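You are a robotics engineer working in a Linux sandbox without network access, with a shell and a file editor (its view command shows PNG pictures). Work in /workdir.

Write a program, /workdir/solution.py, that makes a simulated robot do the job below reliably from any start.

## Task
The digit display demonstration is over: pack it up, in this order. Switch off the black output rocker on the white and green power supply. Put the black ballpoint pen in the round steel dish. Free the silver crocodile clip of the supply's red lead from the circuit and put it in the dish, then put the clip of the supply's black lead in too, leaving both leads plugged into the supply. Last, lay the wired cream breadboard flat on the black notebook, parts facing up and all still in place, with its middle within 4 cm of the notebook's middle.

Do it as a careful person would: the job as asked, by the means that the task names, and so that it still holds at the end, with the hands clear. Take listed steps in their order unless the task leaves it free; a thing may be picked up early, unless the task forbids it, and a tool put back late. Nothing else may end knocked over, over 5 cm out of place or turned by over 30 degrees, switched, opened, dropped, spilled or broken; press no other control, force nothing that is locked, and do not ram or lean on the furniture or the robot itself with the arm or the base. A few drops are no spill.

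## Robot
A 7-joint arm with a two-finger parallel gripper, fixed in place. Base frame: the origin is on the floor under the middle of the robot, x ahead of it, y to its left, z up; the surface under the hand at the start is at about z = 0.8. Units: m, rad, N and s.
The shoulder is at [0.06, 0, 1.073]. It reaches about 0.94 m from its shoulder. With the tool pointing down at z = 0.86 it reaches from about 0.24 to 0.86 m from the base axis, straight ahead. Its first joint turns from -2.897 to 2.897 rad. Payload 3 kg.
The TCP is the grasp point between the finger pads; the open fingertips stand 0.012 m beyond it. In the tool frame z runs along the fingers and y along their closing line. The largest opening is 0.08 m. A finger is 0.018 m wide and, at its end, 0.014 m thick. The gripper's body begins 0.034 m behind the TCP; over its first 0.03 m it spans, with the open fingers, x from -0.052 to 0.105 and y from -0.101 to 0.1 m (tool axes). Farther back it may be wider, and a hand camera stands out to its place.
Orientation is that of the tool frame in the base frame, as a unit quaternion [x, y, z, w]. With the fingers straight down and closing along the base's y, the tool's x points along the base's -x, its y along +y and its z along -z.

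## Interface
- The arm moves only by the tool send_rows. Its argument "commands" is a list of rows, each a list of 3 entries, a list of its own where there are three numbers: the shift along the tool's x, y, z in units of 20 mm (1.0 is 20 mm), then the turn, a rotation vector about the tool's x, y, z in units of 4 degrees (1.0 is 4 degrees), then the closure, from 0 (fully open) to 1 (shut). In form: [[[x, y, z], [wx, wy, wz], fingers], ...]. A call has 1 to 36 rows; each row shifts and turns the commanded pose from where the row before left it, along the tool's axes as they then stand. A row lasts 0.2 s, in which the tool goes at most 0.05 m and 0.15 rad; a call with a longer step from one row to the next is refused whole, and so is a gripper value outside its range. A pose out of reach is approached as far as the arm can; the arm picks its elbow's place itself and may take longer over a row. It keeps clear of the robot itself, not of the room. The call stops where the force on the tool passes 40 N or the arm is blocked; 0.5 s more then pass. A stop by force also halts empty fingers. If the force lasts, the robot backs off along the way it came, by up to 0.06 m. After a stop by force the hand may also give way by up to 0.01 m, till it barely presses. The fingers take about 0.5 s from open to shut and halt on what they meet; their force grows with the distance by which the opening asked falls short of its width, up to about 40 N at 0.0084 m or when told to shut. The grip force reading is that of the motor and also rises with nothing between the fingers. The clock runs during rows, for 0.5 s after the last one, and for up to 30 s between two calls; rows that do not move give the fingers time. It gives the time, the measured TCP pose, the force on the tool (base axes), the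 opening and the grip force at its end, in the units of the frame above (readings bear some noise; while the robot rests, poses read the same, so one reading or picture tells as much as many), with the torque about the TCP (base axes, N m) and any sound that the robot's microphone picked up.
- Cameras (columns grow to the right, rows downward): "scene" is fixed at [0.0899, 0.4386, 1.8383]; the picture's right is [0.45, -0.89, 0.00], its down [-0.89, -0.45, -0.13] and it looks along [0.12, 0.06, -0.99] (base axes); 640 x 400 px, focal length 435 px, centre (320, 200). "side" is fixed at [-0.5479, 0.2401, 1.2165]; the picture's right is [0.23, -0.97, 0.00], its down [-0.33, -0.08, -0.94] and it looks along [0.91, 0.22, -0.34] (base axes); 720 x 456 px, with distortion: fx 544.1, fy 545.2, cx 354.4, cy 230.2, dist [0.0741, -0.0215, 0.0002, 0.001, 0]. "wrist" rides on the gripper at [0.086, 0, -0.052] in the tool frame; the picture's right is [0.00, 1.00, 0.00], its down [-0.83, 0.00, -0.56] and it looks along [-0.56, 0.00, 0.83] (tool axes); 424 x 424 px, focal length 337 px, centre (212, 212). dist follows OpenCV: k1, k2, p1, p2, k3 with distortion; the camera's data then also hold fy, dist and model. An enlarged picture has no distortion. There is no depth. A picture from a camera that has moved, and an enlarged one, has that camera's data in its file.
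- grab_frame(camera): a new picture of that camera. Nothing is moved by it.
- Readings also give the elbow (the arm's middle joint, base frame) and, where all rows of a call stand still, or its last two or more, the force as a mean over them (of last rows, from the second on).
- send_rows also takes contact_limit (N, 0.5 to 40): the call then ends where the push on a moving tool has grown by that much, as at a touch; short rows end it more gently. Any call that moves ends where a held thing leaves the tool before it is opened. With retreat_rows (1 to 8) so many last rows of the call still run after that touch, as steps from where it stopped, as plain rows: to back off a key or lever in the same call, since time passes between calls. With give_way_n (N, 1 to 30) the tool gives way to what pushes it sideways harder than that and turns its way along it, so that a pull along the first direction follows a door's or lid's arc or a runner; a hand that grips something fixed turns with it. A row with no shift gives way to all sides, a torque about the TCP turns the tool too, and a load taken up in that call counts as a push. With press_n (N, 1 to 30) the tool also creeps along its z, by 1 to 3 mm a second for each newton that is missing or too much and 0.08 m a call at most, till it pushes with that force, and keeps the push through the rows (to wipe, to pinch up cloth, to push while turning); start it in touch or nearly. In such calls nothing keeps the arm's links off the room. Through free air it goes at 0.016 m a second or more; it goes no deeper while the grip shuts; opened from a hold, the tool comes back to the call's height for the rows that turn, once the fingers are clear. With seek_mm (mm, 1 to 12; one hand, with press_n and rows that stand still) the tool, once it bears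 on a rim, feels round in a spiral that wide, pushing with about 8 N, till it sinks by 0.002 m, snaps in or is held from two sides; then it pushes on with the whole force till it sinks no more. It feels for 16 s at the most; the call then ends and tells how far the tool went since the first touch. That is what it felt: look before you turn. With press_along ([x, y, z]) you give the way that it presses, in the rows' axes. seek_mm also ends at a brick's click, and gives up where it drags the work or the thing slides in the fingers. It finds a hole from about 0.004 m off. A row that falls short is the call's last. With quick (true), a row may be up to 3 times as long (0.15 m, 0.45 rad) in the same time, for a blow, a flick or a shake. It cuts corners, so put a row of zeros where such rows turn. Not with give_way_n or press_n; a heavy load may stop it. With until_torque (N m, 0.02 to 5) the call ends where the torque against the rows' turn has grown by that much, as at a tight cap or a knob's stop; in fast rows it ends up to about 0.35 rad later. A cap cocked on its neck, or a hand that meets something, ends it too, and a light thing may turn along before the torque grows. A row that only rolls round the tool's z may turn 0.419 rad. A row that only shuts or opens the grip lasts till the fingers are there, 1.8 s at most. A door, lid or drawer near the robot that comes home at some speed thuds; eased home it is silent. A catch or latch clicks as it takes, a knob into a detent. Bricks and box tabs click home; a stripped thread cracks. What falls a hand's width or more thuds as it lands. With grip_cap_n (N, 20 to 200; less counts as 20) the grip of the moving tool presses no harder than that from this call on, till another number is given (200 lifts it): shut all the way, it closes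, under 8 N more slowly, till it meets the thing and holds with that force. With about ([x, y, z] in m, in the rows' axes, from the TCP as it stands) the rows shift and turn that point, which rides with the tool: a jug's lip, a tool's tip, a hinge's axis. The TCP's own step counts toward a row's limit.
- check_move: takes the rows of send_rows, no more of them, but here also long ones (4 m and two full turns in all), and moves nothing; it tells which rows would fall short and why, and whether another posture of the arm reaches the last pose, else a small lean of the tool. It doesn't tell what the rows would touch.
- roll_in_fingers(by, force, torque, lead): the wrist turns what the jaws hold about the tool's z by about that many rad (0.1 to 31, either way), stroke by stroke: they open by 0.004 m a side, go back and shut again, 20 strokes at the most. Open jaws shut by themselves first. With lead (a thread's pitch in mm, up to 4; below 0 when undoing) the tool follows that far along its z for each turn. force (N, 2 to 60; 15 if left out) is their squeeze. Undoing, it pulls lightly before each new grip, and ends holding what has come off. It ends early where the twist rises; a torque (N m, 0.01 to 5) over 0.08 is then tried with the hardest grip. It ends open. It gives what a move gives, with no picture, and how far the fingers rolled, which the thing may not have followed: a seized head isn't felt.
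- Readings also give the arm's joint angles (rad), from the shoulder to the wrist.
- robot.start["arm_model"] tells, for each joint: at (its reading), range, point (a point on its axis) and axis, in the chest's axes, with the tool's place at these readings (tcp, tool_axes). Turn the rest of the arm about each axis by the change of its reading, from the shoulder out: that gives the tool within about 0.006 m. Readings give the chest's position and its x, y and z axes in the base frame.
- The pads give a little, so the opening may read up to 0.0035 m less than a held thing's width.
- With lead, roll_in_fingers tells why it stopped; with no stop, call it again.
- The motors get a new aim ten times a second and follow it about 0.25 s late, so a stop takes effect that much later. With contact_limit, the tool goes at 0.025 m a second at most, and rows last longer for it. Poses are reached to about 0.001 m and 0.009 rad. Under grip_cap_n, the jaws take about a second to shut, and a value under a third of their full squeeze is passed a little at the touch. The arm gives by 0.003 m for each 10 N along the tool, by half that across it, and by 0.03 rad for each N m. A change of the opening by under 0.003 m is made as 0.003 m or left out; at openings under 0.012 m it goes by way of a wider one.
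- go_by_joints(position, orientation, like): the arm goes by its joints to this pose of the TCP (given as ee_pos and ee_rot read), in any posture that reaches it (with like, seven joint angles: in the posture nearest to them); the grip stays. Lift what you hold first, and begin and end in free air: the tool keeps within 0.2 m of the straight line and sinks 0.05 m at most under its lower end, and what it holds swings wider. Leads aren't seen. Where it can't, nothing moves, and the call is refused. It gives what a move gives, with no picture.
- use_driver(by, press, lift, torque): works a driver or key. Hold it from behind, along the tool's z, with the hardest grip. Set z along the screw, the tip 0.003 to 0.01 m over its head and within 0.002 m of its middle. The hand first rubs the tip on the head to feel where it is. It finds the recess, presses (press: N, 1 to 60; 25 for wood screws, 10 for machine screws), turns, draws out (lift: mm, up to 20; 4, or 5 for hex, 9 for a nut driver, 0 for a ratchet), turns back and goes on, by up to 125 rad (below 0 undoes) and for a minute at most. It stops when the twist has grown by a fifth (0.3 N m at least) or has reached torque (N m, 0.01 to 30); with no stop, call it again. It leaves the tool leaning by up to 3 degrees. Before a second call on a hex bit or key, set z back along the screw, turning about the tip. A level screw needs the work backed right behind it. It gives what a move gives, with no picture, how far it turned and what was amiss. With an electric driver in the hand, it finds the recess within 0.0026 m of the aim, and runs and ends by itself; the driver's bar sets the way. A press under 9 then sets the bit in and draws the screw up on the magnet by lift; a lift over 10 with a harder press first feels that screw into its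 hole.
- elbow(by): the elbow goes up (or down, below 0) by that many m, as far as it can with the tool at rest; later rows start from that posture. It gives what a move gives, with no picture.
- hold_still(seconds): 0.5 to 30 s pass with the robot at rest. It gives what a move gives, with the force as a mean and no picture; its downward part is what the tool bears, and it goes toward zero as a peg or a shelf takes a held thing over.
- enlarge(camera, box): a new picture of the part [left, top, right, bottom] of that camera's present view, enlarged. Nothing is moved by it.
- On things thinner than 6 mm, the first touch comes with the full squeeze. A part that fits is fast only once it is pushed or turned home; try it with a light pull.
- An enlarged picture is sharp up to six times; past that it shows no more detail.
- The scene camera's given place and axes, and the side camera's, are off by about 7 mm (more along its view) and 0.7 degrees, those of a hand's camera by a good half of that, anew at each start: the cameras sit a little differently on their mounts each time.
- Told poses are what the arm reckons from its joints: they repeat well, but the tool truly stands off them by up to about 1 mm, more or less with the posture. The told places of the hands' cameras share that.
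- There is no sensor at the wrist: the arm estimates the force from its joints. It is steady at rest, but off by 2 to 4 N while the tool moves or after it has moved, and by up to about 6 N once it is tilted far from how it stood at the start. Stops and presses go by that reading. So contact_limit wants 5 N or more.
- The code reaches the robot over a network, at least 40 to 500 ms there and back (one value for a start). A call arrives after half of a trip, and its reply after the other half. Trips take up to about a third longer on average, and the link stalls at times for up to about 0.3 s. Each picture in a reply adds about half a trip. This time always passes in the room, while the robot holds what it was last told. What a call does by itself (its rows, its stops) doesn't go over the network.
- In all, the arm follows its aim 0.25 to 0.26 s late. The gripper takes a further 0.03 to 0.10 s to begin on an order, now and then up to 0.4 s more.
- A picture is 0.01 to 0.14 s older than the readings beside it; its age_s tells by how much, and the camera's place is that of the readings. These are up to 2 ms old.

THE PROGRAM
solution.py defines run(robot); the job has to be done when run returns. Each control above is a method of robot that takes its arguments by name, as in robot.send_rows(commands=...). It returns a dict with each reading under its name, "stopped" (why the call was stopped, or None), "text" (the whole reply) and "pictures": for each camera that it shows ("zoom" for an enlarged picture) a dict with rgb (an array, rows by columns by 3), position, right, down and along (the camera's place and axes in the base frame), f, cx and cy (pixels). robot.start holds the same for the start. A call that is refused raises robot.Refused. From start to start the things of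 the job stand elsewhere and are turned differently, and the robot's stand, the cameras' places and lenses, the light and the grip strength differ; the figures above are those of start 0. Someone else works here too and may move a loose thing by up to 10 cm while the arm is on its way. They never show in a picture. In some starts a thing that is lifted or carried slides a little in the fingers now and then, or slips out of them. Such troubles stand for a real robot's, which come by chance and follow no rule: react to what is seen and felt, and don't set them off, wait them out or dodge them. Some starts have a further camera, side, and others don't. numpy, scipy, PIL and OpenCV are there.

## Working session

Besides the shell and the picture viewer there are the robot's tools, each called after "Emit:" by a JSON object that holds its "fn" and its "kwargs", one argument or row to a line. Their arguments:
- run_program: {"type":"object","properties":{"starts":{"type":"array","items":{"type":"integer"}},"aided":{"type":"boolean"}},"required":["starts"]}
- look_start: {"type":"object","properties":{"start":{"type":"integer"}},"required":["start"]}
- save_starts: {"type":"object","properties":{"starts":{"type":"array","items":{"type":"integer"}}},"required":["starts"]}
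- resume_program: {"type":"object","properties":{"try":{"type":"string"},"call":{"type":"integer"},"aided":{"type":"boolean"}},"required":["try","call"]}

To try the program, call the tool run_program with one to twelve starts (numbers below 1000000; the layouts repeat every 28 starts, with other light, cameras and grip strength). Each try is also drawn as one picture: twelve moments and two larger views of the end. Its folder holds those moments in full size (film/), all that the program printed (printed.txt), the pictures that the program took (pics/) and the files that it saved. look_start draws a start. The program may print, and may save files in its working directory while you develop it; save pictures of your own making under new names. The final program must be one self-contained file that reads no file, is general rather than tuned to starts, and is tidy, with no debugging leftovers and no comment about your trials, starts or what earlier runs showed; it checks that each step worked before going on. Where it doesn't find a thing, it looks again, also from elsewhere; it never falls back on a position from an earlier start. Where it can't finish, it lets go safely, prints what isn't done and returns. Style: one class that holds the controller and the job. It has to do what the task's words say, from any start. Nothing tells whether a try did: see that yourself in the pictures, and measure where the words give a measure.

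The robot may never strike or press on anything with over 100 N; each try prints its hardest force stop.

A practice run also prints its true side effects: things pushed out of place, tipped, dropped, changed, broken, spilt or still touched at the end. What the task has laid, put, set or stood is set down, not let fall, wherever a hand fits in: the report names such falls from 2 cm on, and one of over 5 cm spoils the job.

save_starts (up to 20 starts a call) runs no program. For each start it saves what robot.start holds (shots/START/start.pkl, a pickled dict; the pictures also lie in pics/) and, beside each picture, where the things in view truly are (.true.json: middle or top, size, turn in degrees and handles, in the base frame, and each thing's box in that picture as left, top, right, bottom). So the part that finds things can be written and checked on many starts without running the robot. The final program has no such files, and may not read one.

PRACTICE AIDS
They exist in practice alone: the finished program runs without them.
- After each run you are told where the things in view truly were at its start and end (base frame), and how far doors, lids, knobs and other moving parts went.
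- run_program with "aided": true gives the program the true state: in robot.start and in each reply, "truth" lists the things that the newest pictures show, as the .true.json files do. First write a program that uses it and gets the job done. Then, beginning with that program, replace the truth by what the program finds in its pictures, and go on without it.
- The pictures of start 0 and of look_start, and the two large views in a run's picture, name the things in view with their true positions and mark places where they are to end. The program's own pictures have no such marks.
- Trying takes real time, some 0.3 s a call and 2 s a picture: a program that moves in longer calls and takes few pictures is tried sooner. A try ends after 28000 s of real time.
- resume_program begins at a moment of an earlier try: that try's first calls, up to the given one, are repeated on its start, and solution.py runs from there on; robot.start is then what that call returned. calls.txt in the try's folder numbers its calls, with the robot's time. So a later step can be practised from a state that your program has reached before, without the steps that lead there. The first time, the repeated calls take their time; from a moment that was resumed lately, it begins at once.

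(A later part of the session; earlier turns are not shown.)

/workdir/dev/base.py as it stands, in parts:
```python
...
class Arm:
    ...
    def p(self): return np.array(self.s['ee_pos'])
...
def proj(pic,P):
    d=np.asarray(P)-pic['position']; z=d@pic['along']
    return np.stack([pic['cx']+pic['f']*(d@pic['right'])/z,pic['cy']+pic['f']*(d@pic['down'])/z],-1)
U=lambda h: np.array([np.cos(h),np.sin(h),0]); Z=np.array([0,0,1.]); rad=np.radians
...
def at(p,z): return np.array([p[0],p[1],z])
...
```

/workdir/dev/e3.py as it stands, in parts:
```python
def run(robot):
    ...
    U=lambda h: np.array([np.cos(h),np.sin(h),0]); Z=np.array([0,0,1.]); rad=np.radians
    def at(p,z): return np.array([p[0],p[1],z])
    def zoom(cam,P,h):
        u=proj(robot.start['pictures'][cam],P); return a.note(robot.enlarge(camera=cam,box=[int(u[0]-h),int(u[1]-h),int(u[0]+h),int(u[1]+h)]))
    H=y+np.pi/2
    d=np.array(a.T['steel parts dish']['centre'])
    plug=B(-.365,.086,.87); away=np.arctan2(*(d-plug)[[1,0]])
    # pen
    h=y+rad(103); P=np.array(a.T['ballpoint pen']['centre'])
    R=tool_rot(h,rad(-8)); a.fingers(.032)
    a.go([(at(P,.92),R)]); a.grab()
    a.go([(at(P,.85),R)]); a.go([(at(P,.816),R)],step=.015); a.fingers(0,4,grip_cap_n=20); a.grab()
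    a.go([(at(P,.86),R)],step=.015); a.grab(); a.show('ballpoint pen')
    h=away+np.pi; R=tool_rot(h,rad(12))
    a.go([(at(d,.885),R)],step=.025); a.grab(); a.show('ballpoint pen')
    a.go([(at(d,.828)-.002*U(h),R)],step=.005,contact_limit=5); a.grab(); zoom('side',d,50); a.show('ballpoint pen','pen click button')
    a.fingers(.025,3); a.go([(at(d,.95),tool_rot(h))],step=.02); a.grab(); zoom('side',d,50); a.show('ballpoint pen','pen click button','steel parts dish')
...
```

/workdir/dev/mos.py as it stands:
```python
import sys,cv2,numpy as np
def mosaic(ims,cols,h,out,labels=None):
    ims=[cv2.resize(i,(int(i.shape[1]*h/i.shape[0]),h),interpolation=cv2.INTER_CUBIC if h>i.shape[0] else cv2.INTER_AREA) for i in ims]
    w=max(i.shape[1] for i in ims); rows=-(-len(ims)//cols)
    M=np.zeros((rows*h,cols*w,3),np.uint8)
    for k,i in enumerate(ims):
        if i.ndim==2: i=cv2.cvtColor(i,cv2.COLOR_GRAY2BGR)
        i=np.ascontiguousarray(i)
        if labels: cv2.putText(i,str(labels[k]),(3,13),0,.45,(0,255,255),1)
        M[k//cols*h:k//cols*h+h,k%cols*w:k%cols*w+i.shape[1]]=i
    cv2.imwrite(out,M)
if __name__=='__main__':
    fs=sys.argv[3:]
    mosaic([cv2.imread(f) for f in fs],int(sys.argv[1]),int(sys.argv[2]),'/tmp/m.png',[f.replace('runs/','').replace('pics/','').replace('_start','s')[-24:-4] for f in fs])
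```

Emit:
{"fn": "save_starts", "kwargs": {
  "starts": [40,41,42,43,44,45,46,47,48,49,50,51,52,53,54,55,500001,500002,500003,500004]
}}

```text
shots/40: start.pkl, pics/000_scene.true.json, pics/000_wrist.true.json, pics/000_side.true.json
shots/41: start.pkl, pics/000_scene.true.json, pics/000_wrist.true.json, pics/000_side.true.json
shots/42: start.pkl, pics/000_scene.true.json, pics/000_wrist.true.json, pics/000_side.true.json
shots/43: start.pkl, pics/000_scene.true.json, pics/000_wrist.true.json, pics/000_side.true.json
shots/44: start.pkl, pics/000_scene.true.json, pics/000_wrist.true.json, pics/000_side.true.json
shots/45: start.pkl, pics/000_scene.true.json, pics/000_wrist.true.json, pics/000_side.true.json
shots/46: start.pkl, pics/000_scene.true.json, pics/000_wrist.true.json, pics/000_side.true.json
shots/47: start.pkl, pics/000_scene.true.json, pics/000_wrist.true.json, pics/000_side.true.json
shots/48: start.pkl, pics/000_scene.true.json, pics/000_wrist.true.json, pics/000_side.true.json
shots/49: start.pkl, pics/000_scene.true.json, pics/000_wrist.true.json, pics/000_side.true.json
shots/50: start.pkl, pics/000_scene.true.json, pics/000_wrist.true.json, pics/000_side.true.json
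shots/51: start.pkl, pics/000_scene.true.json, pics/000_wrist.true.json, pics/000_side.true.json
shots/52: start.pkl, pics/000_scene.true.json, pics/000_wrist.true.json, pics/000_side.true.json
shots/53: start.pkl, pics/000_scene.true.json, pics/000_wrist.true.json, pics/000_side.true.json
shots/54: start.pkl, pics/000_scene.true.json, pics/000_wrist.true.json, pics/000_side.true.json
shots/55: start.pkl, pics/000_scene.true.json, pics/000_wrist.true.json, pics/000_side.true.json
shots/500001: start.pkl, pics/000_scene.true.json, pics/000_wrist.true.json, pics/000_side.true.json
shots/500002: start.pkl, pics/000_scene.true.json, pics/000_wrist.true.json, pics/000_side.true.json
shots/500003: start.pkl, pics/000_scene.true.json, pics/000_wrist.true.json, pics/000_side.true.json
shots/500004: start.pkl, pics/000_scene.true.json, pics/000_wrist.true.json, pics/000_side.true.json
```

```bash
cd /workdir; cat > dev/v1.py <<'E'
import pickle,glob,sys,json; sys.path.insert(0,'dev')
from mos import *
from base import *
Ds=[pickle.load(open(f,'rb')) for f in sorted(glob.glob('runs/00[67]*/data.pkl'))]
mosaic([D[k]['rgb'][...,::-1] for k in ('black',) for D in Ds],5,330,'/tmp/a.png')
ims=[]
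for i in range(28):
    best=max((pickle.load(open(f'shots/{j}/start.pkl','rb'))['pictures']['scene'] for j in (i,i+28)),key=lambda p:p['f'])
    b=[t for t in json.load(open(f'shots/{i}/pics/000_scene.true.json'))['things'] if t['name']=='wired breadboard'][0]
    X,Y=np.meshgrid(np.arange(-.5,.04,.0025),np.arange(.12,-.42,-.0025)); y=rad(b['yaw'])
    P=at(b['centre'],.803)+X[...,None]*U(y)+Y[...,None]*U(y+np.pi/2)
    ims.append(cv2.convertScaleAbs(cv2.remap(best['rgb'],proj(best,P).astype('f4'),None,cv2.INTER_LINEAR)[...,::-1],alpha=1.7))
mosaic(ims,7,230,'/tmp/m.png',range(28))
E
python3 dev/v1.py
```

```text
(no output)
```

View /tmp/a.png

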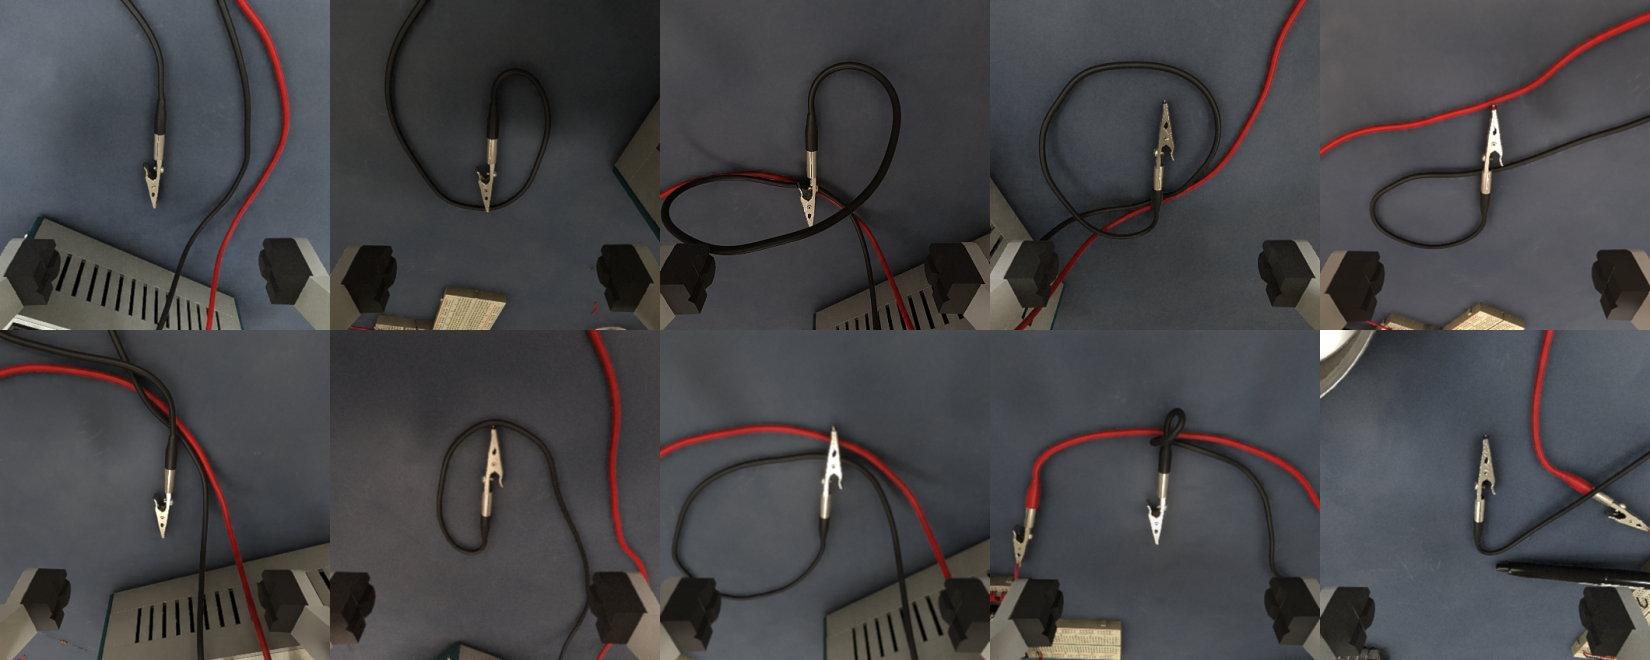

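View /tmp/m.png

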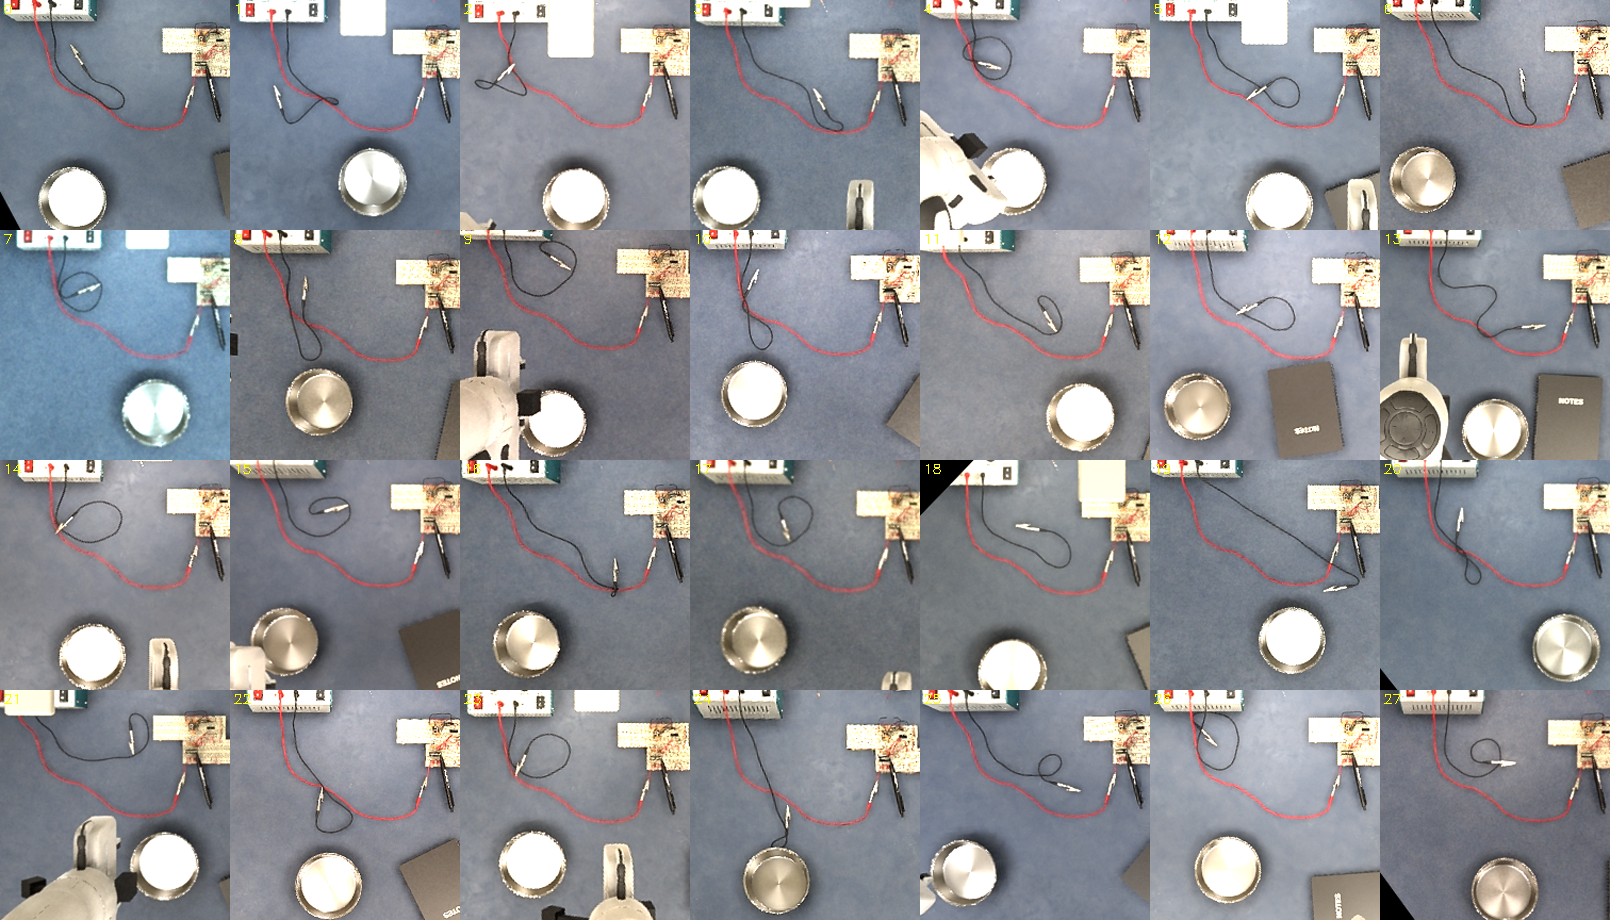

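```bash
cd /workdir
cat > dev/cal.py <<'E'
import pickle,glob,sys,json,time; sys.path.insert(0,'dev')
from mos import *
from base import *
from scipy.optimize import least_squares
def axes(p): return np.array([p['right'],p['down'],p['along']]).T
def corr(p,x):
    A=axes(p); q=dict(p); q['position']=p['position']+A@x[:3]; A=A@Rot.from_rotvec(x[3:]).as_matrix()
    q['right'],q['down'],q['along']=A.T; return q
def hit(p,uv,z):
    d=np.c_[(uv-[p['cx'],p['cy']])/p['f'],np.ones(len(uv))]@axes(p).T
    return p['position']+d*((z-p['position'][2])/d[:,2:])
def ortho(p,c,hx,hy,res,yaw=0):
    X,Y=np.meshgrid(np.arange(-hx,hx,res),np.arange(hy,-hy,-res))
    P=c+X[...,None]*U(yaw)+Y[...,None]*U(yaw+np.pi/2)
    return cv2.remap(p['rgb'],(proj(p,P)-.5).astype('f4'),None,cv2.INTER_CUBIC),P
def calib(pics,c,yaw):
    sift=cv2.SIFT_create(contrastThreshold=.02); F=[]
    for p in pics:
        im,P=ortho(p,c,.125,.06,.0005,yaw); k,d=sift.detectAndCompute(cv2.cvtColor(im,cv2.COLOR_RGB2GRAY),None)
        xy=np.array([q.pt for q in k]); W=P[0,0]+xy[:,:1]*(P[0,1]-P[0,0])+xy[:,1:]*(P[1,0]-P[0,0]); F.append((W,d))
    M=[]
    for i in range(len(pics)):
        for j in range(i):
            mask=(np.linalg.norm(F[i][0][:,None]-F[j][0],axis=2)<.03).astype('u1')
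            m=np.array([(a[0].queryIdx,a[0].trainIdx) for a in cv2.BFMatcher().knnMatch(F[i][1],F[j][1],2,mask) if len(a)==2 and a[0].distance<.8*a[1].distance])
            M.append((i,j,proj(pics[i],F[i][0][m[:,0]]),proj(pics[j],F[j][0][m[:,1]])))
    def gaps(x):
        Q=[corr(p,x) for p in pics]
        return np.vstack([(hit(Q[i],a,c[2])-hit(Q[j],b,c[2]))[:,:2] for i,j,a,b in M])
    x=np.zeros(6)
    for s in (.01,.004,.002,.001,.0005,.0005):
        w=1/(1+(gaps(x)**2).sum(1,keepdims=True)/s**2)
        x=least_squares(lambda x:np.r_[(gaps(x)*w).ravel()/.002,x[:3]/.004,x[3:]/.007],x).x
    e=np.linalg.norm(gaps(x),axis=1)
    return x,[len(m[2]) for m in M],(e<.0007).sum(),np.median(e)
if __name__=='__main__':
    O={k:[] for k in ('red','board','supply','pen')}
    for f in sorted(glob.glob('runs/00[67]*/data.pkl')):
        D=pickle.load(open(f,'rb')); T=D['T']; b=T['wired breadboard']; y=rad(b['yaw'])
        x,n,k,e=calib([D['cal%d'%i] for i in range(3)],at(b['centre'],.8085),y); print(f,(x*1000).round(1),n,k,round(e*1000,2))
        np.save(f.replace('data.pkl','cal.npy'),x)
        O['red'].append(ortho(corr(D['red'],x),at(T['red lead alligator clip']['centre'],.8035),.05,.015,.000125,y+rad(76))[0])
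        O['board'].append(ortho(corr(D['cal1'],x),at(b['centre'],.8085),.2,.07,.0005,y)[0])
        O['supply'].append(ortho(corr(D['supply'],x),at(T['bench power supply']['centre'],.866),.2,.09,.0005,y)[0])
        O['pen'].append(ortho(corr(D['pen'],x),at(T['ballpoint pen']['centre'],.811),.1,.015,.00025,y+rad(103))[0])
    cv2.imwrite('/tmp/m.png',np.vstack([np.mean(v,0)[:,:800] for v in O.values()])[...,::-1])
E
python3 dev/cal.py
```

```text
runs/006_start56/data.pkl [ 2.3  1.9  0.  -0.4  0.8 -0.3] [390, 263, 270] 171 10.39
runs/006_start71/data.pkl [-0.9 -0.7  0.2  2.8  2.1  1.8] [495, 277, 306] 234 12.5
runs/007_start58/data.pkl [ 1.6  2.4  0.5 -2.   1.5  0.9] [449, 387, 427] 321 10.58
runs/007_start60/data.pkl [-1.5  1.2  0.2  4.2  0.8  1.2] [350, 253, 344] 213 12.32
runs/007_start61/data.pkl [-1.2 -0.5 -0.4 -0.1  1.1  0.5] [574, 343, 364] 290 11.83
runs/007_start66/data.pkl [ 0.3 -0.9  0.1 -3.6 -3.  -2.1] [407, 219, 337] 223 11.92
runs/007_start67/data.pkl [4.8 3.4 1.1 3.9 3.  0.5] [402, 218, 281] 227 10.38
runs/007_start70/data.pkl [-2.2  2.7  0.6 -1.6 -1.2 -0.1] [291, 239, 308] 61 9.48
runs/007_start72/data.pkl [-3.1 -1.2  0.   0.2  1.7  2.3] [522, 297, 324] 236 12.79
runs/007_start75/data.pkl [ 3.1 -3.5 -0.4 -2.  -0.2 -1.2] [557, 232, 325] 232 12.74[ WARN:0@19.951] global loadsave.cpp:1063 imwrite_ Unsupported depth image for selected encoder is fallbacked to CV_8U.
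```

View /tmp/m.png

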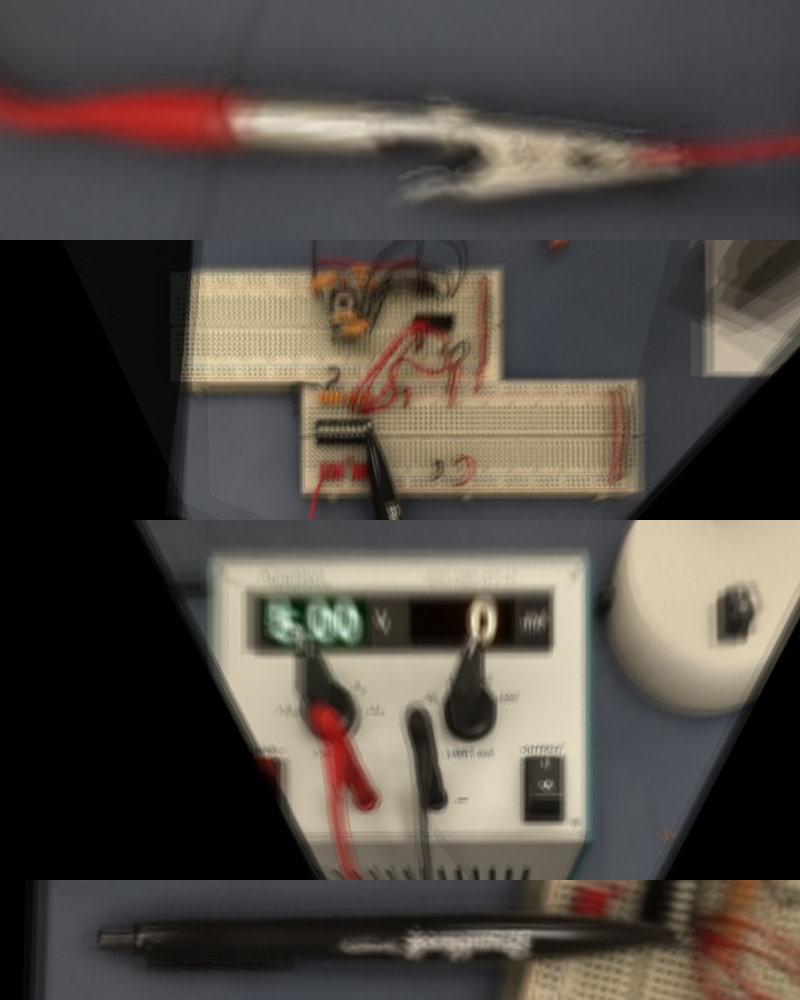

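```bash
cd /workdir; cat > dev/p1_head.py <<'E'
"""Packs up the digit display demonstration.

Things are found by laying outline models over colour maps of the pictures:
roughly with the scene camera, then closely with the hand camera. A pose is
(x, y, z, heading, rise), where rise lifts the front end of a long thing.
"""
import itertools

import cv2
import numpy as np
from scipy.optimize import least_squares
from scipy.spatial.transform import Rotation

DEG = np.pi / 180
UP = np.array([0.0, 0.0, 1.0])

BENCH = 0.8
SHOULDER = np.array([0.06, 0.0, 1.073])
ARM_SPAN = 0.711                      # shoulder to wrist, elbow still bent
WRIST_RANGE = (-108 * DEG, 198 * DEG)  # hand heading against the arm's bearing
FINGERTIP = 0.012                     # beyond the TCP

DISH_RIM, DISH_FLOOR, DISH_HEIGHT = 0.074, 0.060, 0.042
BOARD_WIDTH, BOARD_HEIGHT = 0.0545, 0.0085
NOTEBOOK_HEIGHT = 0.013
PANEL_HEIGHT = 0.066


# ---------------------------------------------------------------- geometry

def unit(heading):
    return np.array([np.cos(heading), np.sin(heading), 0.0])


def at(point, z):
    return np.array([point[0], point[1], z])


def wrap(angle):
    return (angle + np.pi) % (2 * np.pi) - np.pi


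def apart(a, b):
    return float(np.hypot(a[0] - b[0], a[1] - b[1]))


def direction(a, b):
    return float(np.arctan2(b[1] - a[1], b[0] - a[0]))


def bearing(point):
    return direction(SHOULDER, point)


def turn(vector):
    return Rotation.from_rotvec(vector).as_matrix()


def frames(poses):
    """The axes (as columns) of things at these poses."""
    poses = np.asarray(poses, float)
    angles = np.stack([poses[..., 3], -poses[..., 4]], -1)
    return Rotation.from_euler("ZY", angles).as_matrix()


def on(pose, local):
    """Points given in a thing's own axes, in the base frame."""
    return np.asarray(pose[:3]) + np.asarray(local, float) @ frames(pose).T


def within(pose, points):
    """Points of the base frame, in a thing's own axes."""
    return (np.asarray(points) - pose[:3]) @ frames(pose)


def hand_axes(heading, pitch=0.0):
    """Fingers down, camera looking along heading; pitch lifts the camera."""
    axes = np.column_stack([-unit(heading), unit(heading + np.pi / 2), -UP])
    return axes @ turn([0.0, pitch, 0.0])


def heading_of(axes):
    return float(np.arctan2(-axes[0, 1], axes[1, 1]))


def wrist_angle(point, heading):
    """The heading against the arm's bearing, as the wrist has to take it."""
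    middle = np.mean(WRIST_RANGE)
    return middle + wrap(heading - bearing(point) - middle)


def wrist_allows(point, heading):
    return WRIST_RANGE[0] <= wrist_angle(point, heading) <= WRIST_RANGE[1]


def stretch(point, axes):
    """How far the wrist stands from the shoulder at this pose of the tool."""
    to_wrist = point - 0.2072 * axes[:, 2] - SHOULDER
    along = to_wrist @ axes[:, 2]
    return np.hypot(along, np.linalg.norm(to_wrist - along * axes[:, 2]) - 0.088)


def leaned(point, axes):
    """The axes, leaned outward just as far as reaching the point needs."""
    for lean in np.arange(0.0, 0.8, 0.01):
        tried = turn(lean * unit(bearing(point) - np.pi / 2)) @ axes
        if stretch(point, tried) < ARM_SPAN:
            break
    return tried


# ------------------------------------------------------------------ shapes

def patch(x0, x1, y0, y1, nx, ny, z=0.0):
    """A grid of points. Shapes are drawn in mm and kept in m."""
    xs, ys = np.linspace(x0, x1, nx), np.linspace(y0, y1, ny)
    return np.array([(x, y, z) for x in xs for y in ys]) / 1000


def border(corners, offsets, step, closed=True):
    """Points along an anticlockwise outline, shifted outward by each offset."""
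    corners = np.array(corners, float)
    ends = np.roll(corners, -1, 0) if closed else corners[1:]
    points = []
    for a, b in zip(corners, ends):
        length = np.linalg.norm(b - a)
        outward = np.array([b[1] - a[1], a[0] - b[0]]) / length
        count = max(1, round(length / step))
        points += [(*(a + (b - a) * (k + 0.5) / count + offset * outward), 0.0)
                   for k in range(count) for offset in offsets]
    return np.array(points) / 1000


def box(x0, x1, y0, y1):
    return [(x0, y0), (x1, y0), (x1, y1), (x0, y1)]


def circles(radii, count):
    angles = np.arange(count) * 2 * np.pi / count
    return np.array([radius * unit(a) for radius in radii for a in angles]) / 1000


def clip_shape(boot, side):
    """A crocodile clip, nose along x, with its lever toward side * y."""
    flip = np.array([1.0, -side, 1.0])
    head = np.array([(11, -1), (12, -4), (11, -7.5), (15, -1.5), (15, -7), (19, -2),
                     (19, -4.5), (19, -6.5), (23, -2.5), (23, -6.3), (27, -3),
                     (27, -5.8), (31, -4.5), (34, -4.5), (6, 0), (5, -8.3)])
    head = np.c_[head, np.zeros(len(head))] / 1000
    around = np.vstack([
        border([(1, -10), (10, -9.5), (36, -6), (36, -3), (8, 2.5)], (1.5, 3.5), 5, False),
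        patch(-19, -3, -4.5, 4, 5, 2), patch(-19, -3, -7, 6.5, 5, 2)])
    return dict(z=0.0035, step=0.003, turns=60, span=2 * np.pi, key=("metal", 0.016, 0.004 * side),
                parts=[("metal", 1, head * flip), ("metal", 1, patch(-20, -4, -0.8, 0.8, 6, 2)),
                       ("metal", -1.5, around * flip), (boot, 1, patch(-34, -22, -1.3, 1.3, 5, 2)),
                       (boot, -0.5, patch(-34, -22, -6, 6, 4, 2))])


BOARD_OUTLINE = [(-48.5, -54.5), (116.5, -54.5), (116.5, 0), (48.5, 0),
                 (48.5, 54.5), (-116.5, 54.5), (-116.5, 0), (-48.5, 0)]
PEN_OUTLINE = [(-73, -3), (-62, -5.5), (44, -5.5), (64, -1),
               (64, 1), (44, 5.5), (-62, 5.5), (-73, 3)]
COVER = box(-105, 105, -77, 77)
PANEL, DISPLAY, ROCKER = box(-92, 92, -68, 70), box(-76, 76, 24, 53), box(60, 80, -60, -32)

# Each part is (colour, weight, points); a negative weight wants the colour absent.
# The search starts from the places that show the key's colour.
SHAPES = {
    "board": [dict(z=BOARD_HEIGHT, step=0.01, turns=24, span=np.pi, key=("bright", 0.08, -0.027),
                   parts=[("bright", 1, border(BOARD_OUTLINE, (-1, -3, -8, -20), 14)),
                          ("bright", -1, border(BOARD_OUTLINE, (1, 3, 8, 16), 14))])],
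    "supply": [dict(z=PANEL_HEIGHT, step=0.006, turns=48, span=2 * np.pi, key=("red", -0.068, -0.046),
                    parts=[("bright", 1, border(PANEL, (-2, -6), 14)),
                           ("bright", -1, border(PANEL[1:] + PANEL[:1], (2, 6), 14, False)),
                           ("bright", -0.7, border(DISPLAY, (-1, -3), 12)),
                           ("bright", 0.7, border(DISPLAY, (1, 3), 12)),
                           ("bright", -0.4, border(ROCKER, (-1, -3, -6), 6)),
                           ("bright", 0.4, border(ROCKER, (1, 3, 6), 6)),
                           ("red", 0.3, patch(-72, -64, -53, -39, 2, 4, 5))])],
    "dish": [dict(z=DISH_HEIGHT, step=0.006, turns=1, span=0.0, key=("plain", 0.0, 0.0),
                  parts=[("plain", 1, circles((73, 71, 67), 48)),
                         ("plain", 0.5, circles((55, 35), 16)),
                         ("plain", -1, circles((75, 77, 81), 48))])],
    "notebook": [dict(z=NOTEBOOK_HEIGHT, step=0.014, turns=18, span=np.pi, key=("plain", 0.0, 0.0),
                      parts=[("plain", 1, border(COVER, (-2, -6, -14), 20)),
                             ("plain", 1, patch(-80, 80, -50, 50, 5, 4)),
                             ("bright", -1, patch(-95, 95, -65, 65, 7, 5)),
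                             ("plain", -1, border(COVER, (2, 6, 14), 20))])],
    "pen": [dict(z=0.008, step=0.004, turns=90, span=2 * np.pi, key=("black", -0.03, 0.0),
                 parts=[("black", 1, patch(-60, -14, -3.8, 3.8, 10, 2)),
                        ("black", 1, patch(-8, 42, -4, 4, 10, 2)),
                        ("black", 0.5, np.vstack([patch(-72, -64, -1.5, 1.5, 4, 2),
                                                  patch(48, 62, 0, 0, 8, 1)])),
                        ("black", -2, border(PEN_OUTLINE, (1.7, 5), 7)),
                        ("black", -0.5, np.vstack([patch(-83, -75, -1.5, 1.5, 4, 2),
                                                   patch(66, 76, 0, 0, 8, 1)]))])],
    "red clip": [clip_shape("red", side) for side in (-1, 1)],
    "black clip": [clip_shape("black", side) for side in (-1, 1)],
}


# ---------------------------------------------------------------- pictures

def as_view(picture, error=np.zeros(6)):
    """A picture with its camera shifted and turned by the mount's error."""
    axes = np.column_stack([picture["right"], picture["down"], picture["along"]])
    return dict(rgb=np.ascontiguousarray(picture["rgb"], np.uint8), picture=picture,
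                f=float(picture["f"]), centre=np.array([picture["cx"], picture["cy"]]) - 0.5,
                place=picture["position"] + axes @ error[:3], axes=axes @ turn(error[3:]))


def project(view, points):
    seen = (np.asarray(points) - view["place"]) @ view["axes"]
    return view["centre"] + view["f"] * seen[..., :2] / np.maximum(seen[..., 2:], 1e-3)


def backproject(view, pixels, z):
    flat = (np.asarray(pixels, float) - view["centre"]) / view["f"]
    rays = np.concatenate([flat, np.ones_like(flat[..., :1])], -1) @ view["axes"].T
    return view["place"] + rays * (z - view["place"][2]) / np.minimum(rays[..., 2:], -1e-3)


def sample(view, image, points, outside=0.5):
    """An image's values at a table of points (rows by columns by 3)."""
    pixels = np.clip(project(view, points), -9, 9000).astype(np.float32)
    return cv2.remap(image, pixels, None, cv2.INTER_LINEAR,
                     borderMode=cv2.BORDER_CONSTANT, borderValue=outside)


def plan_grid(pose, half_x, half_y, step):
    xs, ys = np.meshgrid(np.arange(-half_x, half_x, step), np.arange(half_y, -half_y, -step))
    return on(pose, np.stack([xs, ys, np.zeros_like(xs)], -1))


def log_colours(rgb, blur):
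    return np.log(cv2.GaussianBlur(rgb.astype(np.float32), (0, 0), blur) + 6)


def bench_colour(rgb):
    """The (log) colour of the bench: the bluest large part of a picture."""
    colours = log_colours(rgb, 2).reshape(-1, 3)
    blue = colours[:, 2] - colours[:, 0]
    return np.median(colours[abs(blue - np.percentile(blue, 88)) < 0.12], 0)


def add_maps(view, bench, hidden):
    """Gives the view a map from 0 to 1 for each colour; 0.5 where it is hidden."""
    def above(values, level, softness):
        return np.clip(0.5 + (values - level) / (2 * softness), 0, 1)

    sharp, soft = log_colours(view["rgb"], 0.6), log_colours(view["rgb"], 1.2) - bench
    window = int(0.02 * view["f"] / max(view["place"][2] - BENCH, 0.1)) * 2 + 1
    ground = np.log(cv2.medianBlur(view["rgb"], min(max(window, 15), 151)) + np.float32(6))
    ground = np.minimum(ground, bench + 0.3)
    red = above(sharp[..., 0] - sharp[..., 1] - bench[0] + bench[1], 0.62, 0.15)
    maps = dict(
        red=red,
        plain=above(soft[..., 0] - soft[..., 2], 0.25, 0.08),
        bright=above(sharp[..., 1] - bench[1] + sharp[..., 0] - bench[0], 1.2, 0.4) * (1 - red),
        metal=above(sharp[..., 0] - ground[..., 0], 0.3, 0.2) * (1 - red),
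        black=above(ground[..., 2] - sharp[..., 2], 0.45, 0.2) * (1 - red))
    view["maps"] = {name: np.where(hidden, 0.5, values).astype(np.float32)
                    for name, values in maps.items()}
    return view


def match(shape, poses, views):
    """How well the shape agrees with the views at each pose, from 0 to 1."""
    axes = frames(poses).transpose(0, 2, 1)
    total = np.zeros(len(poses))
    for colour, weight, points in shape["parts"]:
        placed = poses[:, None, :3] + points @ axes
        for view in views:
            share = sample(view, view["maps"][colour], placed).mean(1)
            total += abs(weight) * np.log(0.02 + 0.98 * (share if weight > 0 else 1 - share))
    return np.exp(total / len(views) / sum(abs(part[1]) for part in shape["parts"]))


def refine(shape, pose, views, in_space=False):
    """Climbs to the best pose nearby; in_space frees the height and the rise."""
    swing = shape["span"] / shape["turns"]
    sizes = [shape["step"], shape["step"], shape["step"] * in_space, swing, swing * in_space]
    moves = np.array(list(itertools.product(*[(0, -s, s) if s else (0,) for s in sizes])), float)
    for scale in (1, 0.5, 0.25, 0.12, 0.06, 0.03):
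        for _ in range(8):
            steps = moves * scale
            steps[:, :3] = steps[:, :3] @ turn(pose[3] * UP).T
            scores = match(shape, pose + steps, views)
            pose = pose + steps[scores.argmax()]
            if scores.argmax() == 0:
                break
    return pose, float(scores.max())


def search(name, view, around, radius, floor=BENCH):
    """The places within radius where the thing may be: (score, pose, shape), best first."""
    found = []
    for shape in SHAPES[name]:
        colour, key_x, key_y = shape["key"]
        half = radius + np.hypot(key_x, key_y)
        grid = plan_grid([*around[:2], floor + shape["z"], 0, 0], half, half, shape["step"])
        keys = grid[sample(view, view["maps"][colour], grid) > 0.55]
        poses = []
        for heading in np.arange(shape["turns"]) * shape["span"] / shape["turns"]:
            middles = keys - key_x * unit(heading) - key_y * unit(heading + np.pi / 2)
            poses.append(np.c_[middles, np.full(len(keys), heading), np.zeros(len(keys))])
        poses = np.vstack(poses)
        poses = poses[np.linalg.norm(poses[:, :2] - around[:2], axis=1) < radius]
        if not len(poses):
            continue
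        rough = dict(parts=[(c, w, p[::len(p) // 48 * 4 + 1]) for c, w, p in shape["parts"]])
        scores = np.concatenate([match(rough, poses[k:k + 8000], [view])
                                 for k in range(0, len(poses), 8000)])
        for _ in range(5):
            start = poses[scores.argmax()]
            pose, score = refine(shape, start, [view])
            found.append((score, pose, shape))
            near = np.linalg.norm(poses[:, :2] - start[:2], axis=1) < 5 * shape["step"]
            scores[near & (abs(wrap(poses[:, 3] - start[3])) < 0.5)] = 0
    return sorted(found, key=lambda item: -item[0])


def finger_mask(view, point, axes, width):
    """Where the fingers hide the hand camera's view."""
    mask = np.zeros(view["rgb"].shape[:2], np.uint8)
    for side in (-1, 1):
        corners = [(x, side * (width / 2 + y), z) for x in (-0.011, 0.011)
                   for y, z in ((-0.001, 0.013), (0.016, 0.013), (0.029, -0.024), (-0.001, -0.034))]
        pixels = project(view, point + np.array(corners) @ axes.T)
        cv2.fillConvexPoly(mask, cv2.convexHull(pixels.round().astype(np.int32)), 1)
    return mask > 0


def arm_mask(view, point, axes, elbow):
    """Where the arm hides a fixed camera's view."""
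    mask = np.zeros(view["rgb"].shape[:2], np.uint8)
    palm, wrist = point - 0.06 * axes[:, 2], point - 0.22 * axes[:, 2]
    links = [(at(SHOULDER, BENCH), SHOULDER, 0.1), (SHOULDER, elbow, 0.08), (elbow, wrist, 0.075),
             (wrist, palm, 0.05), (palm - 0.08 * axes[:, 1], palm + 0.08 * axes[:, 1], 0.035),
             (palm, palm + 0.09 * axes[:, 0], 0.025), (palm, point, 0.02)]
    for a, b, radius in links:
        for centre in np.linspace(a, b, 12):
            depth = max((centre - view["place"]) @ view["axes"][:, 2], 0.1)
            pixel = np.clip(project(view, centre), -20000, 20000)
            cv2.circle(mask, (int(pixel[0]), int(pixel[1])), int(view["f"] * radius / depth), 1, -1)
    return mask > 0
E
cat > dev/t_scene.py <<'E'
import pickle,glob,sys,json,time; sys.path.insert(0,'dev')
from p1_head import *
N={'board':('wired breadboard',0,180),'supply':None,'dish':('steel parts dish',0,1),'notebook':('notebook',90,180),'pen':('ballpoint pen',180,360),'red clip':('red lead alligator clip',90,360),'black clip':('black lead alligator clip',90,360)}
def truth(T,n):
    b=T['wired breadboard']
    if n=='supply': return on([*b['centre'],b['yaw']*DEG,0],[-.365,.142,0]),b['yaw'],360
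    t=T[N[n][0]]; return np.array(t['centre']),t['yaw']+N[n][1],N[n][2]
if __name__=='__main__':
  R={n:[] for n in sys.argv[1:]}
  for d in sorted(glob.glob('shots/*'),key=lambda s:int(s[6:])):
    s=pickle.load(open(d+'/start.pkl','rb')); T={t['name']:t for f in glob.glob(d+'/pics/*.true.json') for t in json.load(open(f))['things']}
    v=as_view(s['pictures']['scene']); add_maps(v,bench_colour(v['rgb']),arm_mask(v,np.array(s['ee_pos']),Rotation.from_quat(s['ee_rot']).as_matrix(),np.array(s['elbow'])))
    for n in R:
        t0=time.time(); F=search(n,v,SHOULDER,1.05 if n in('supply','board') else .85); P,yaw,per=truth(T,n)
        good=[f for f in F if apart(f[1],P)<.05]; bad=[f for f in F if apart(f[1],P)>=.05]
        g=good[0][0] if good else 0; b=bad[0][0] if bad else 0
        e=(good[0][1][3]/DEG-yaw+per/2)%per-per/2 if good else 0
        R[n].append((g,b,apart(good[0][1],P) if good else 0,abs(e),time.time()-t0))
        if g<b+.04 or abs(e)>8: print(d,n,'good %.2f bad %.2f dyaw %.0f'%(g,b,e))
  for n,r in R.items(): print(n,'min/5/med/95/max (good,bad,err,yaw,t)\n',np.percentile(r,[0,5,50,95,100],axis=0).T.round(3).tolist())
E
python3 dev/t_scene.py board supply dish notebook pen
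```

```text
shots/0 pen good 0.81 bad 0.81 dyaw -0
shots/1 dish good 0.00 bad 0.63 dyaw 0
shots/1 notebook good 0.00 bad 0.75 dyaw 0
shots/2 dish good 0.00 bad 0.63 dyaw 0
shots/2 notebook good 0.00 bad 0.77 dyaw 0
shots/4 board good 0.00 bad 0.66 dyaw 0
shots/4 dish good 0.00 bad 0.63 dyaw 0
shots/4 notebook good 0.00 bad 0.73 dyaw 0
shots/4 pen good 0.00 bad 0.82 dyaw 0
shots/7 pen good 0.79 bad 0.68 dyaw -179
shots/8 notebook good 0.00 bad 0.77 dyaw 0
shots/8 pen good 0.00 bad 0.81 dyaw 0
shots/9 supply good 0.00 bad 0.51 dyaw 0
shots/9 dish good 0.00 bad 0.64 dyaw 0
shots/9 notebook good 0.00 bad 0.73 dyaw 0
shots/9 pen good 0.71 bad 0.75 dyaw 2
shots/10 dish good 0.00 bad 0.64 dyaw 0
shots/10 notebook good 0.00 bad 0.75 dyaw 0
shots/10 pen good 0.81 bad 0.72 dyaw 179
shots/11 supply good 0.57 bad 0.55 dyaw -157
shots/11 dish good 0.00 bad 0.63 dyaw 0
shots/11 notebook good 0.00 bad 0.78 dyaw 0
shots/11 pen good 0.81 bad 0.87 dyaw 2
shots/14 dish good 0.00 bad 0.63 dyaw 0
shots/14 notebook good 0.00 bad 0.75 dyaw 0
shots/15 notebook good 0.76 bad 0.74 dyaw 0
shots/15 pen good 0.82 bad 0.67 dyaw -179
shots/16 dish good 0.00 bad 0.63 dyaw 0
shots/16 notebook good 0.00 bad 0.74 dyaw 0
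shots/16 pen good 0.00 bad 0.78 dyaw 0
shots/18 dish good 0.00 bad 0.65 dyaw 0
shots/18 notebook good 0.00 bad 0.78 dyaw 0
shots/18 pen good 0.00 bad 0.87 dyaw 0
shots/20 notebook good 0.00 bad 0.75 dyaw 0
shots/21 pen good 0.82 bad 0.78 dyaw 1
shots/22 notebook good 0.74 bad 0.72 dyaw 0
shots/22 pen good 0.00 bad 0.85 dyaw 0
shots/23 board good 0.00 bad 0.67 dyaw 0
shots/23 dish good 0.00 bad 0.63 dyaw 0
shots/23 notebook good 0.00 bad 0.74 dyaw 0
shots/23 pen good 0.00 bad 0.78 dyaw 0
shots/25 notebook good 0.00 bad 0.77 dyaw 0
shots/26 notebook good 0.00 bad 0.73 dyaw 0
shots/27 pen good 0.83 bad 0.87 dyaw 2
shots/29 notebook good 0.00 bad 0.74 dyaw 0
shots/29 pen good 0.00 bad 0.69 dyaw 0
shots/30 supply good 0.00 bad 0.53 dyaw 0
shots/30 dish good 0.00 bad 0.66 dyaw 0
shots/30 notebook good 0.00 bad 0.74 dyaw 0
shots/31 dish good 0.00 bad 0.63 dyaw 0
shots/31 notebook good 0.00 bad 0.76 dyaw 0
shots/31 pen good 0.00 bad 0.84 dyaw 0
shots/32 dish good 0.00 bad 0.63 dyaw 0
shots/32 notebook good 0.00 bad 0.70 dyaw 0
shots/33 dish good 0.00 bad 0.61 dyaw 0
shots/33 notebook good 0.00 bad 0.76 dyaw 0
shots/34 pen good 0.00 bad 0.85 dyaw 0
shots/35 notebook good 0.00 bad 0.74 dyaw 0
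shots/35 pen good 0.00 bad 0.79 dyaw 0
shots/36 pen good 0.00 bad 0.86 dyaw 0
shots/37 dish good 0.00 bad 0.63 dyaw 0
shots/37 notebook good 0.00 bad 0.69 dyaw 0
shots/37 pen good 0.00 bad 0.83 dyaw 0
shots/39 supply good 0.56 bad 0.57 dyaw 26
shots/40 dish good 0.00 bad 0.66 dyaw 0
shots/40 pen good 0.81 bad 0.68 dyaw -180
shots/42 dish good 0.00 bad 0.65 dyaw 0
shots/42 notebook good 0.00 bad 0.76 dyaw 0
shots/42 pen good 0.81 bad 0.80 dyaw 0
shots/45 pen good 0.69 bad 0.73 dyaw 1
shots/46 supply good 0.54 bad 0.53 dyaw 53
shots/46 dish good 0.00 bad 0.64 dyaw 0
shots/46 notebook good 0.00 bad 0.72 dyaw 0
shots/46 pen good 0.00 bad 0.66 dyaw 0
shots/47 dish good 0.00 bad 0.63 dyaw 0
shots/47 notebook good 0.00 bad 0.70 dyaw 0
shots/47 pen good 0.00 bad 0.86 dyaw 0
shots/49 dish good 0.00 bad 0.65 dyaw 0
shots/52 dish good 0.00 bad 0.63 dyaw 0
shots/52 notebook good 0.00 bad 0.75 dyaw 0
shots/52 pen good 0.00 bad 0.84 dyaw 0
shots/53 dish good 0.00 bad 0.63 dyaw 0
shots/53 notebook good 0.00 bad 0.76 dyaw 0
shots/54 notebook good 0.76 bad 0.75 dyaw 0
shots/55 pen good 0.81 bad 0.81 dyaw -2
shots/500001 notebook good 0.00 bad 0.74 dyaw 0
shots/500001 pen good 0.80 bad 0.00 dyaw 180
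shots/500002 pen good 0.82 bad 0.87 dyaw 180
shots/500003 dish good 0.00 bad 0.62 dyaw 0
shots/500003 notebook good 0.00 bad 0.76 dyaw 0
shots/500003 pen good 0.00 bad 0.76 dyaw 0
shots/500004 notebook good 0.71 bad 0.69 dyaw 3
board min/5/med/95/max (good,bad,err,yaw,t)
 [[0.0, 0.743, 0.81, 0.837, 0.851], [0.607, 0.618, 0.658, 0.68, 0.684], [0.0, 0.001, 0.008, 0.023, 0.025], [0.0, 0.0, 0.338, 0.915, 1.425], [0.058, 0.063, 0.089, 0.135, 0.151]]
supply min/5/med/95/max (good,bad,err,yaw,t)
 [[0.0, 0.555, 0.866, 0.934, 0.943], [0.0, 0.0, 0.553, 0.588, 0.594], [0.0, 0.002, 0.01, 0.028, 0.04], [0.0, 0.0, 0.338, 2.858, 157.05], [0.043, 0.048, 0.062, 0.073, 0.08]]
dish min/5/med/95/max (good,bad,err,yaw,t)
 [[0.0, 0.0, 0.746, 0.869, 0.878], [0.612, 0.625, 0.648, 0.678, 0.682], [0.0, 0.0, 0.006, 0.019, 0.029], [0.0, 0.0, 0.0, 0.0, 0.0], [0.024, 0.032, 0.047, 0.078, 0.084]]
notebook min/5/med/95/max (good,bad,err,yaw,t)
 [[0.0, 0.0, 0.75, 0.877, 0.891], [0.0, 0.688, 0.744, 0.782, 0.787], [0.0, 0.0, 0.005, 0.021, 0.04], [0.0, 0.0, 0.0, 1.005, 2.9], [0.073, 0.107, 0.175, 0.329, 0.346]]
pen min/5/med/95/max (good,bad,err,yaw,t)
 [[0.0, 0.0, 0.804, 0.854, 0.886], [0.0, 0.0, 0.727, 0.866, 0.872], [0.0, 0.0, 0.006, 0.023, 0.033], [0.0, 0.0, 0.64, 179.372, 179.76], [0.099, 0.13, 0.226, 0.323, 0.385]]
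```

```bash
cd /workdir; cat > dev/t_wrist.py <<'E'
from t_scene import *
from mos import mosaic
def wview(p,x,bench,width=.08):
    v=as_view(p,x); A=np.column_stack([p['right'],p['down'],p['along']])@np.array([[0,1,0],[-.829,0,-.559],[-.559,0,.829]])
    return add_maps(v,bench,finger_mask(v,p['position']-A@[.086,0,-.052],A,width))
if __name__=='__main__':
  R={}; ims=[]
  for f in sorted(glob.glob('runs/00[67]*/data.pkl')):
    D=pickle.load(open(f,'rb')); T=D['T']; x=np.load(f.replace('data.pkl','cal.npy')); bench=bench_colour(D['cal1']['rgb'])
    V={k:wview(p,x,bench) for k,p in D.items() if k not in('T','scene','scene2','leads')}
    V['leads']=as_view(D['leads']); add_maps(V['leads'],bench_colour(D['scene']['rgb']),np.zeros((400,640),bool))
    ims+=[(V[k]['maps']['plain']*255).astype('u1') for k in('dish','nb','black')]
    for n,k,r in (('board','cal0',.05),('board','cal1',.05),('supply','supply',.05),('dish','dish',.12),('notebook','nb',.12),('pen','pen',.1),('red clip','red',.1),('black clip','black',.1),('black clip','wleads',.3),('black clip','leads',.3),('red clip','leads',.3)):
        P,yaw,per=truth(T,n); t0=time.time(); F=search(n,V[k],P,r); tol=.045 if k=='leads' else .02
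        ok=lambda f:apart(f[1],P)<tol and abs((f[1][3]/DEG-yaw+per/2)%per-per/2)<30
        good=[f for f in F if ok(f)]; bad=[f for f in F if not ok(f)]
        g=good[0] if good else (0,np.r_[P,yaw*DEG,0])
        e=within(np.r_[P,yaw*DEG,0],g[1][:3])*1000
        R.setdefault((n,k),[]).append('%.2f/%.2f(%.0f,%.0f,%.0f)'%(g[0],bad[0][0] if bad else 0,e[0],e[1],(g[1][3]/DEG-yaw+per/2)%per-per/2))
  for k,r in R.items(): print(k,*r)
  mosaic(ims,9,120,'/tmp/m.png')
E
PYTHONPATH=dev python3 dev/t_wrist.py
```

```text
Traceback (most recent call last):
  File "/workdir/dev/t_wrist.py", line 1, in <module>
    from t_scene import *
  File "/workdir/dev/t_scene.py", line 2, in <module>
    from p1_head import *
  File "/workdir/dev/p1_head.py", line 9, in <module>
    import cv2
ModuleNotFoundError: No module named 'cv2'
```

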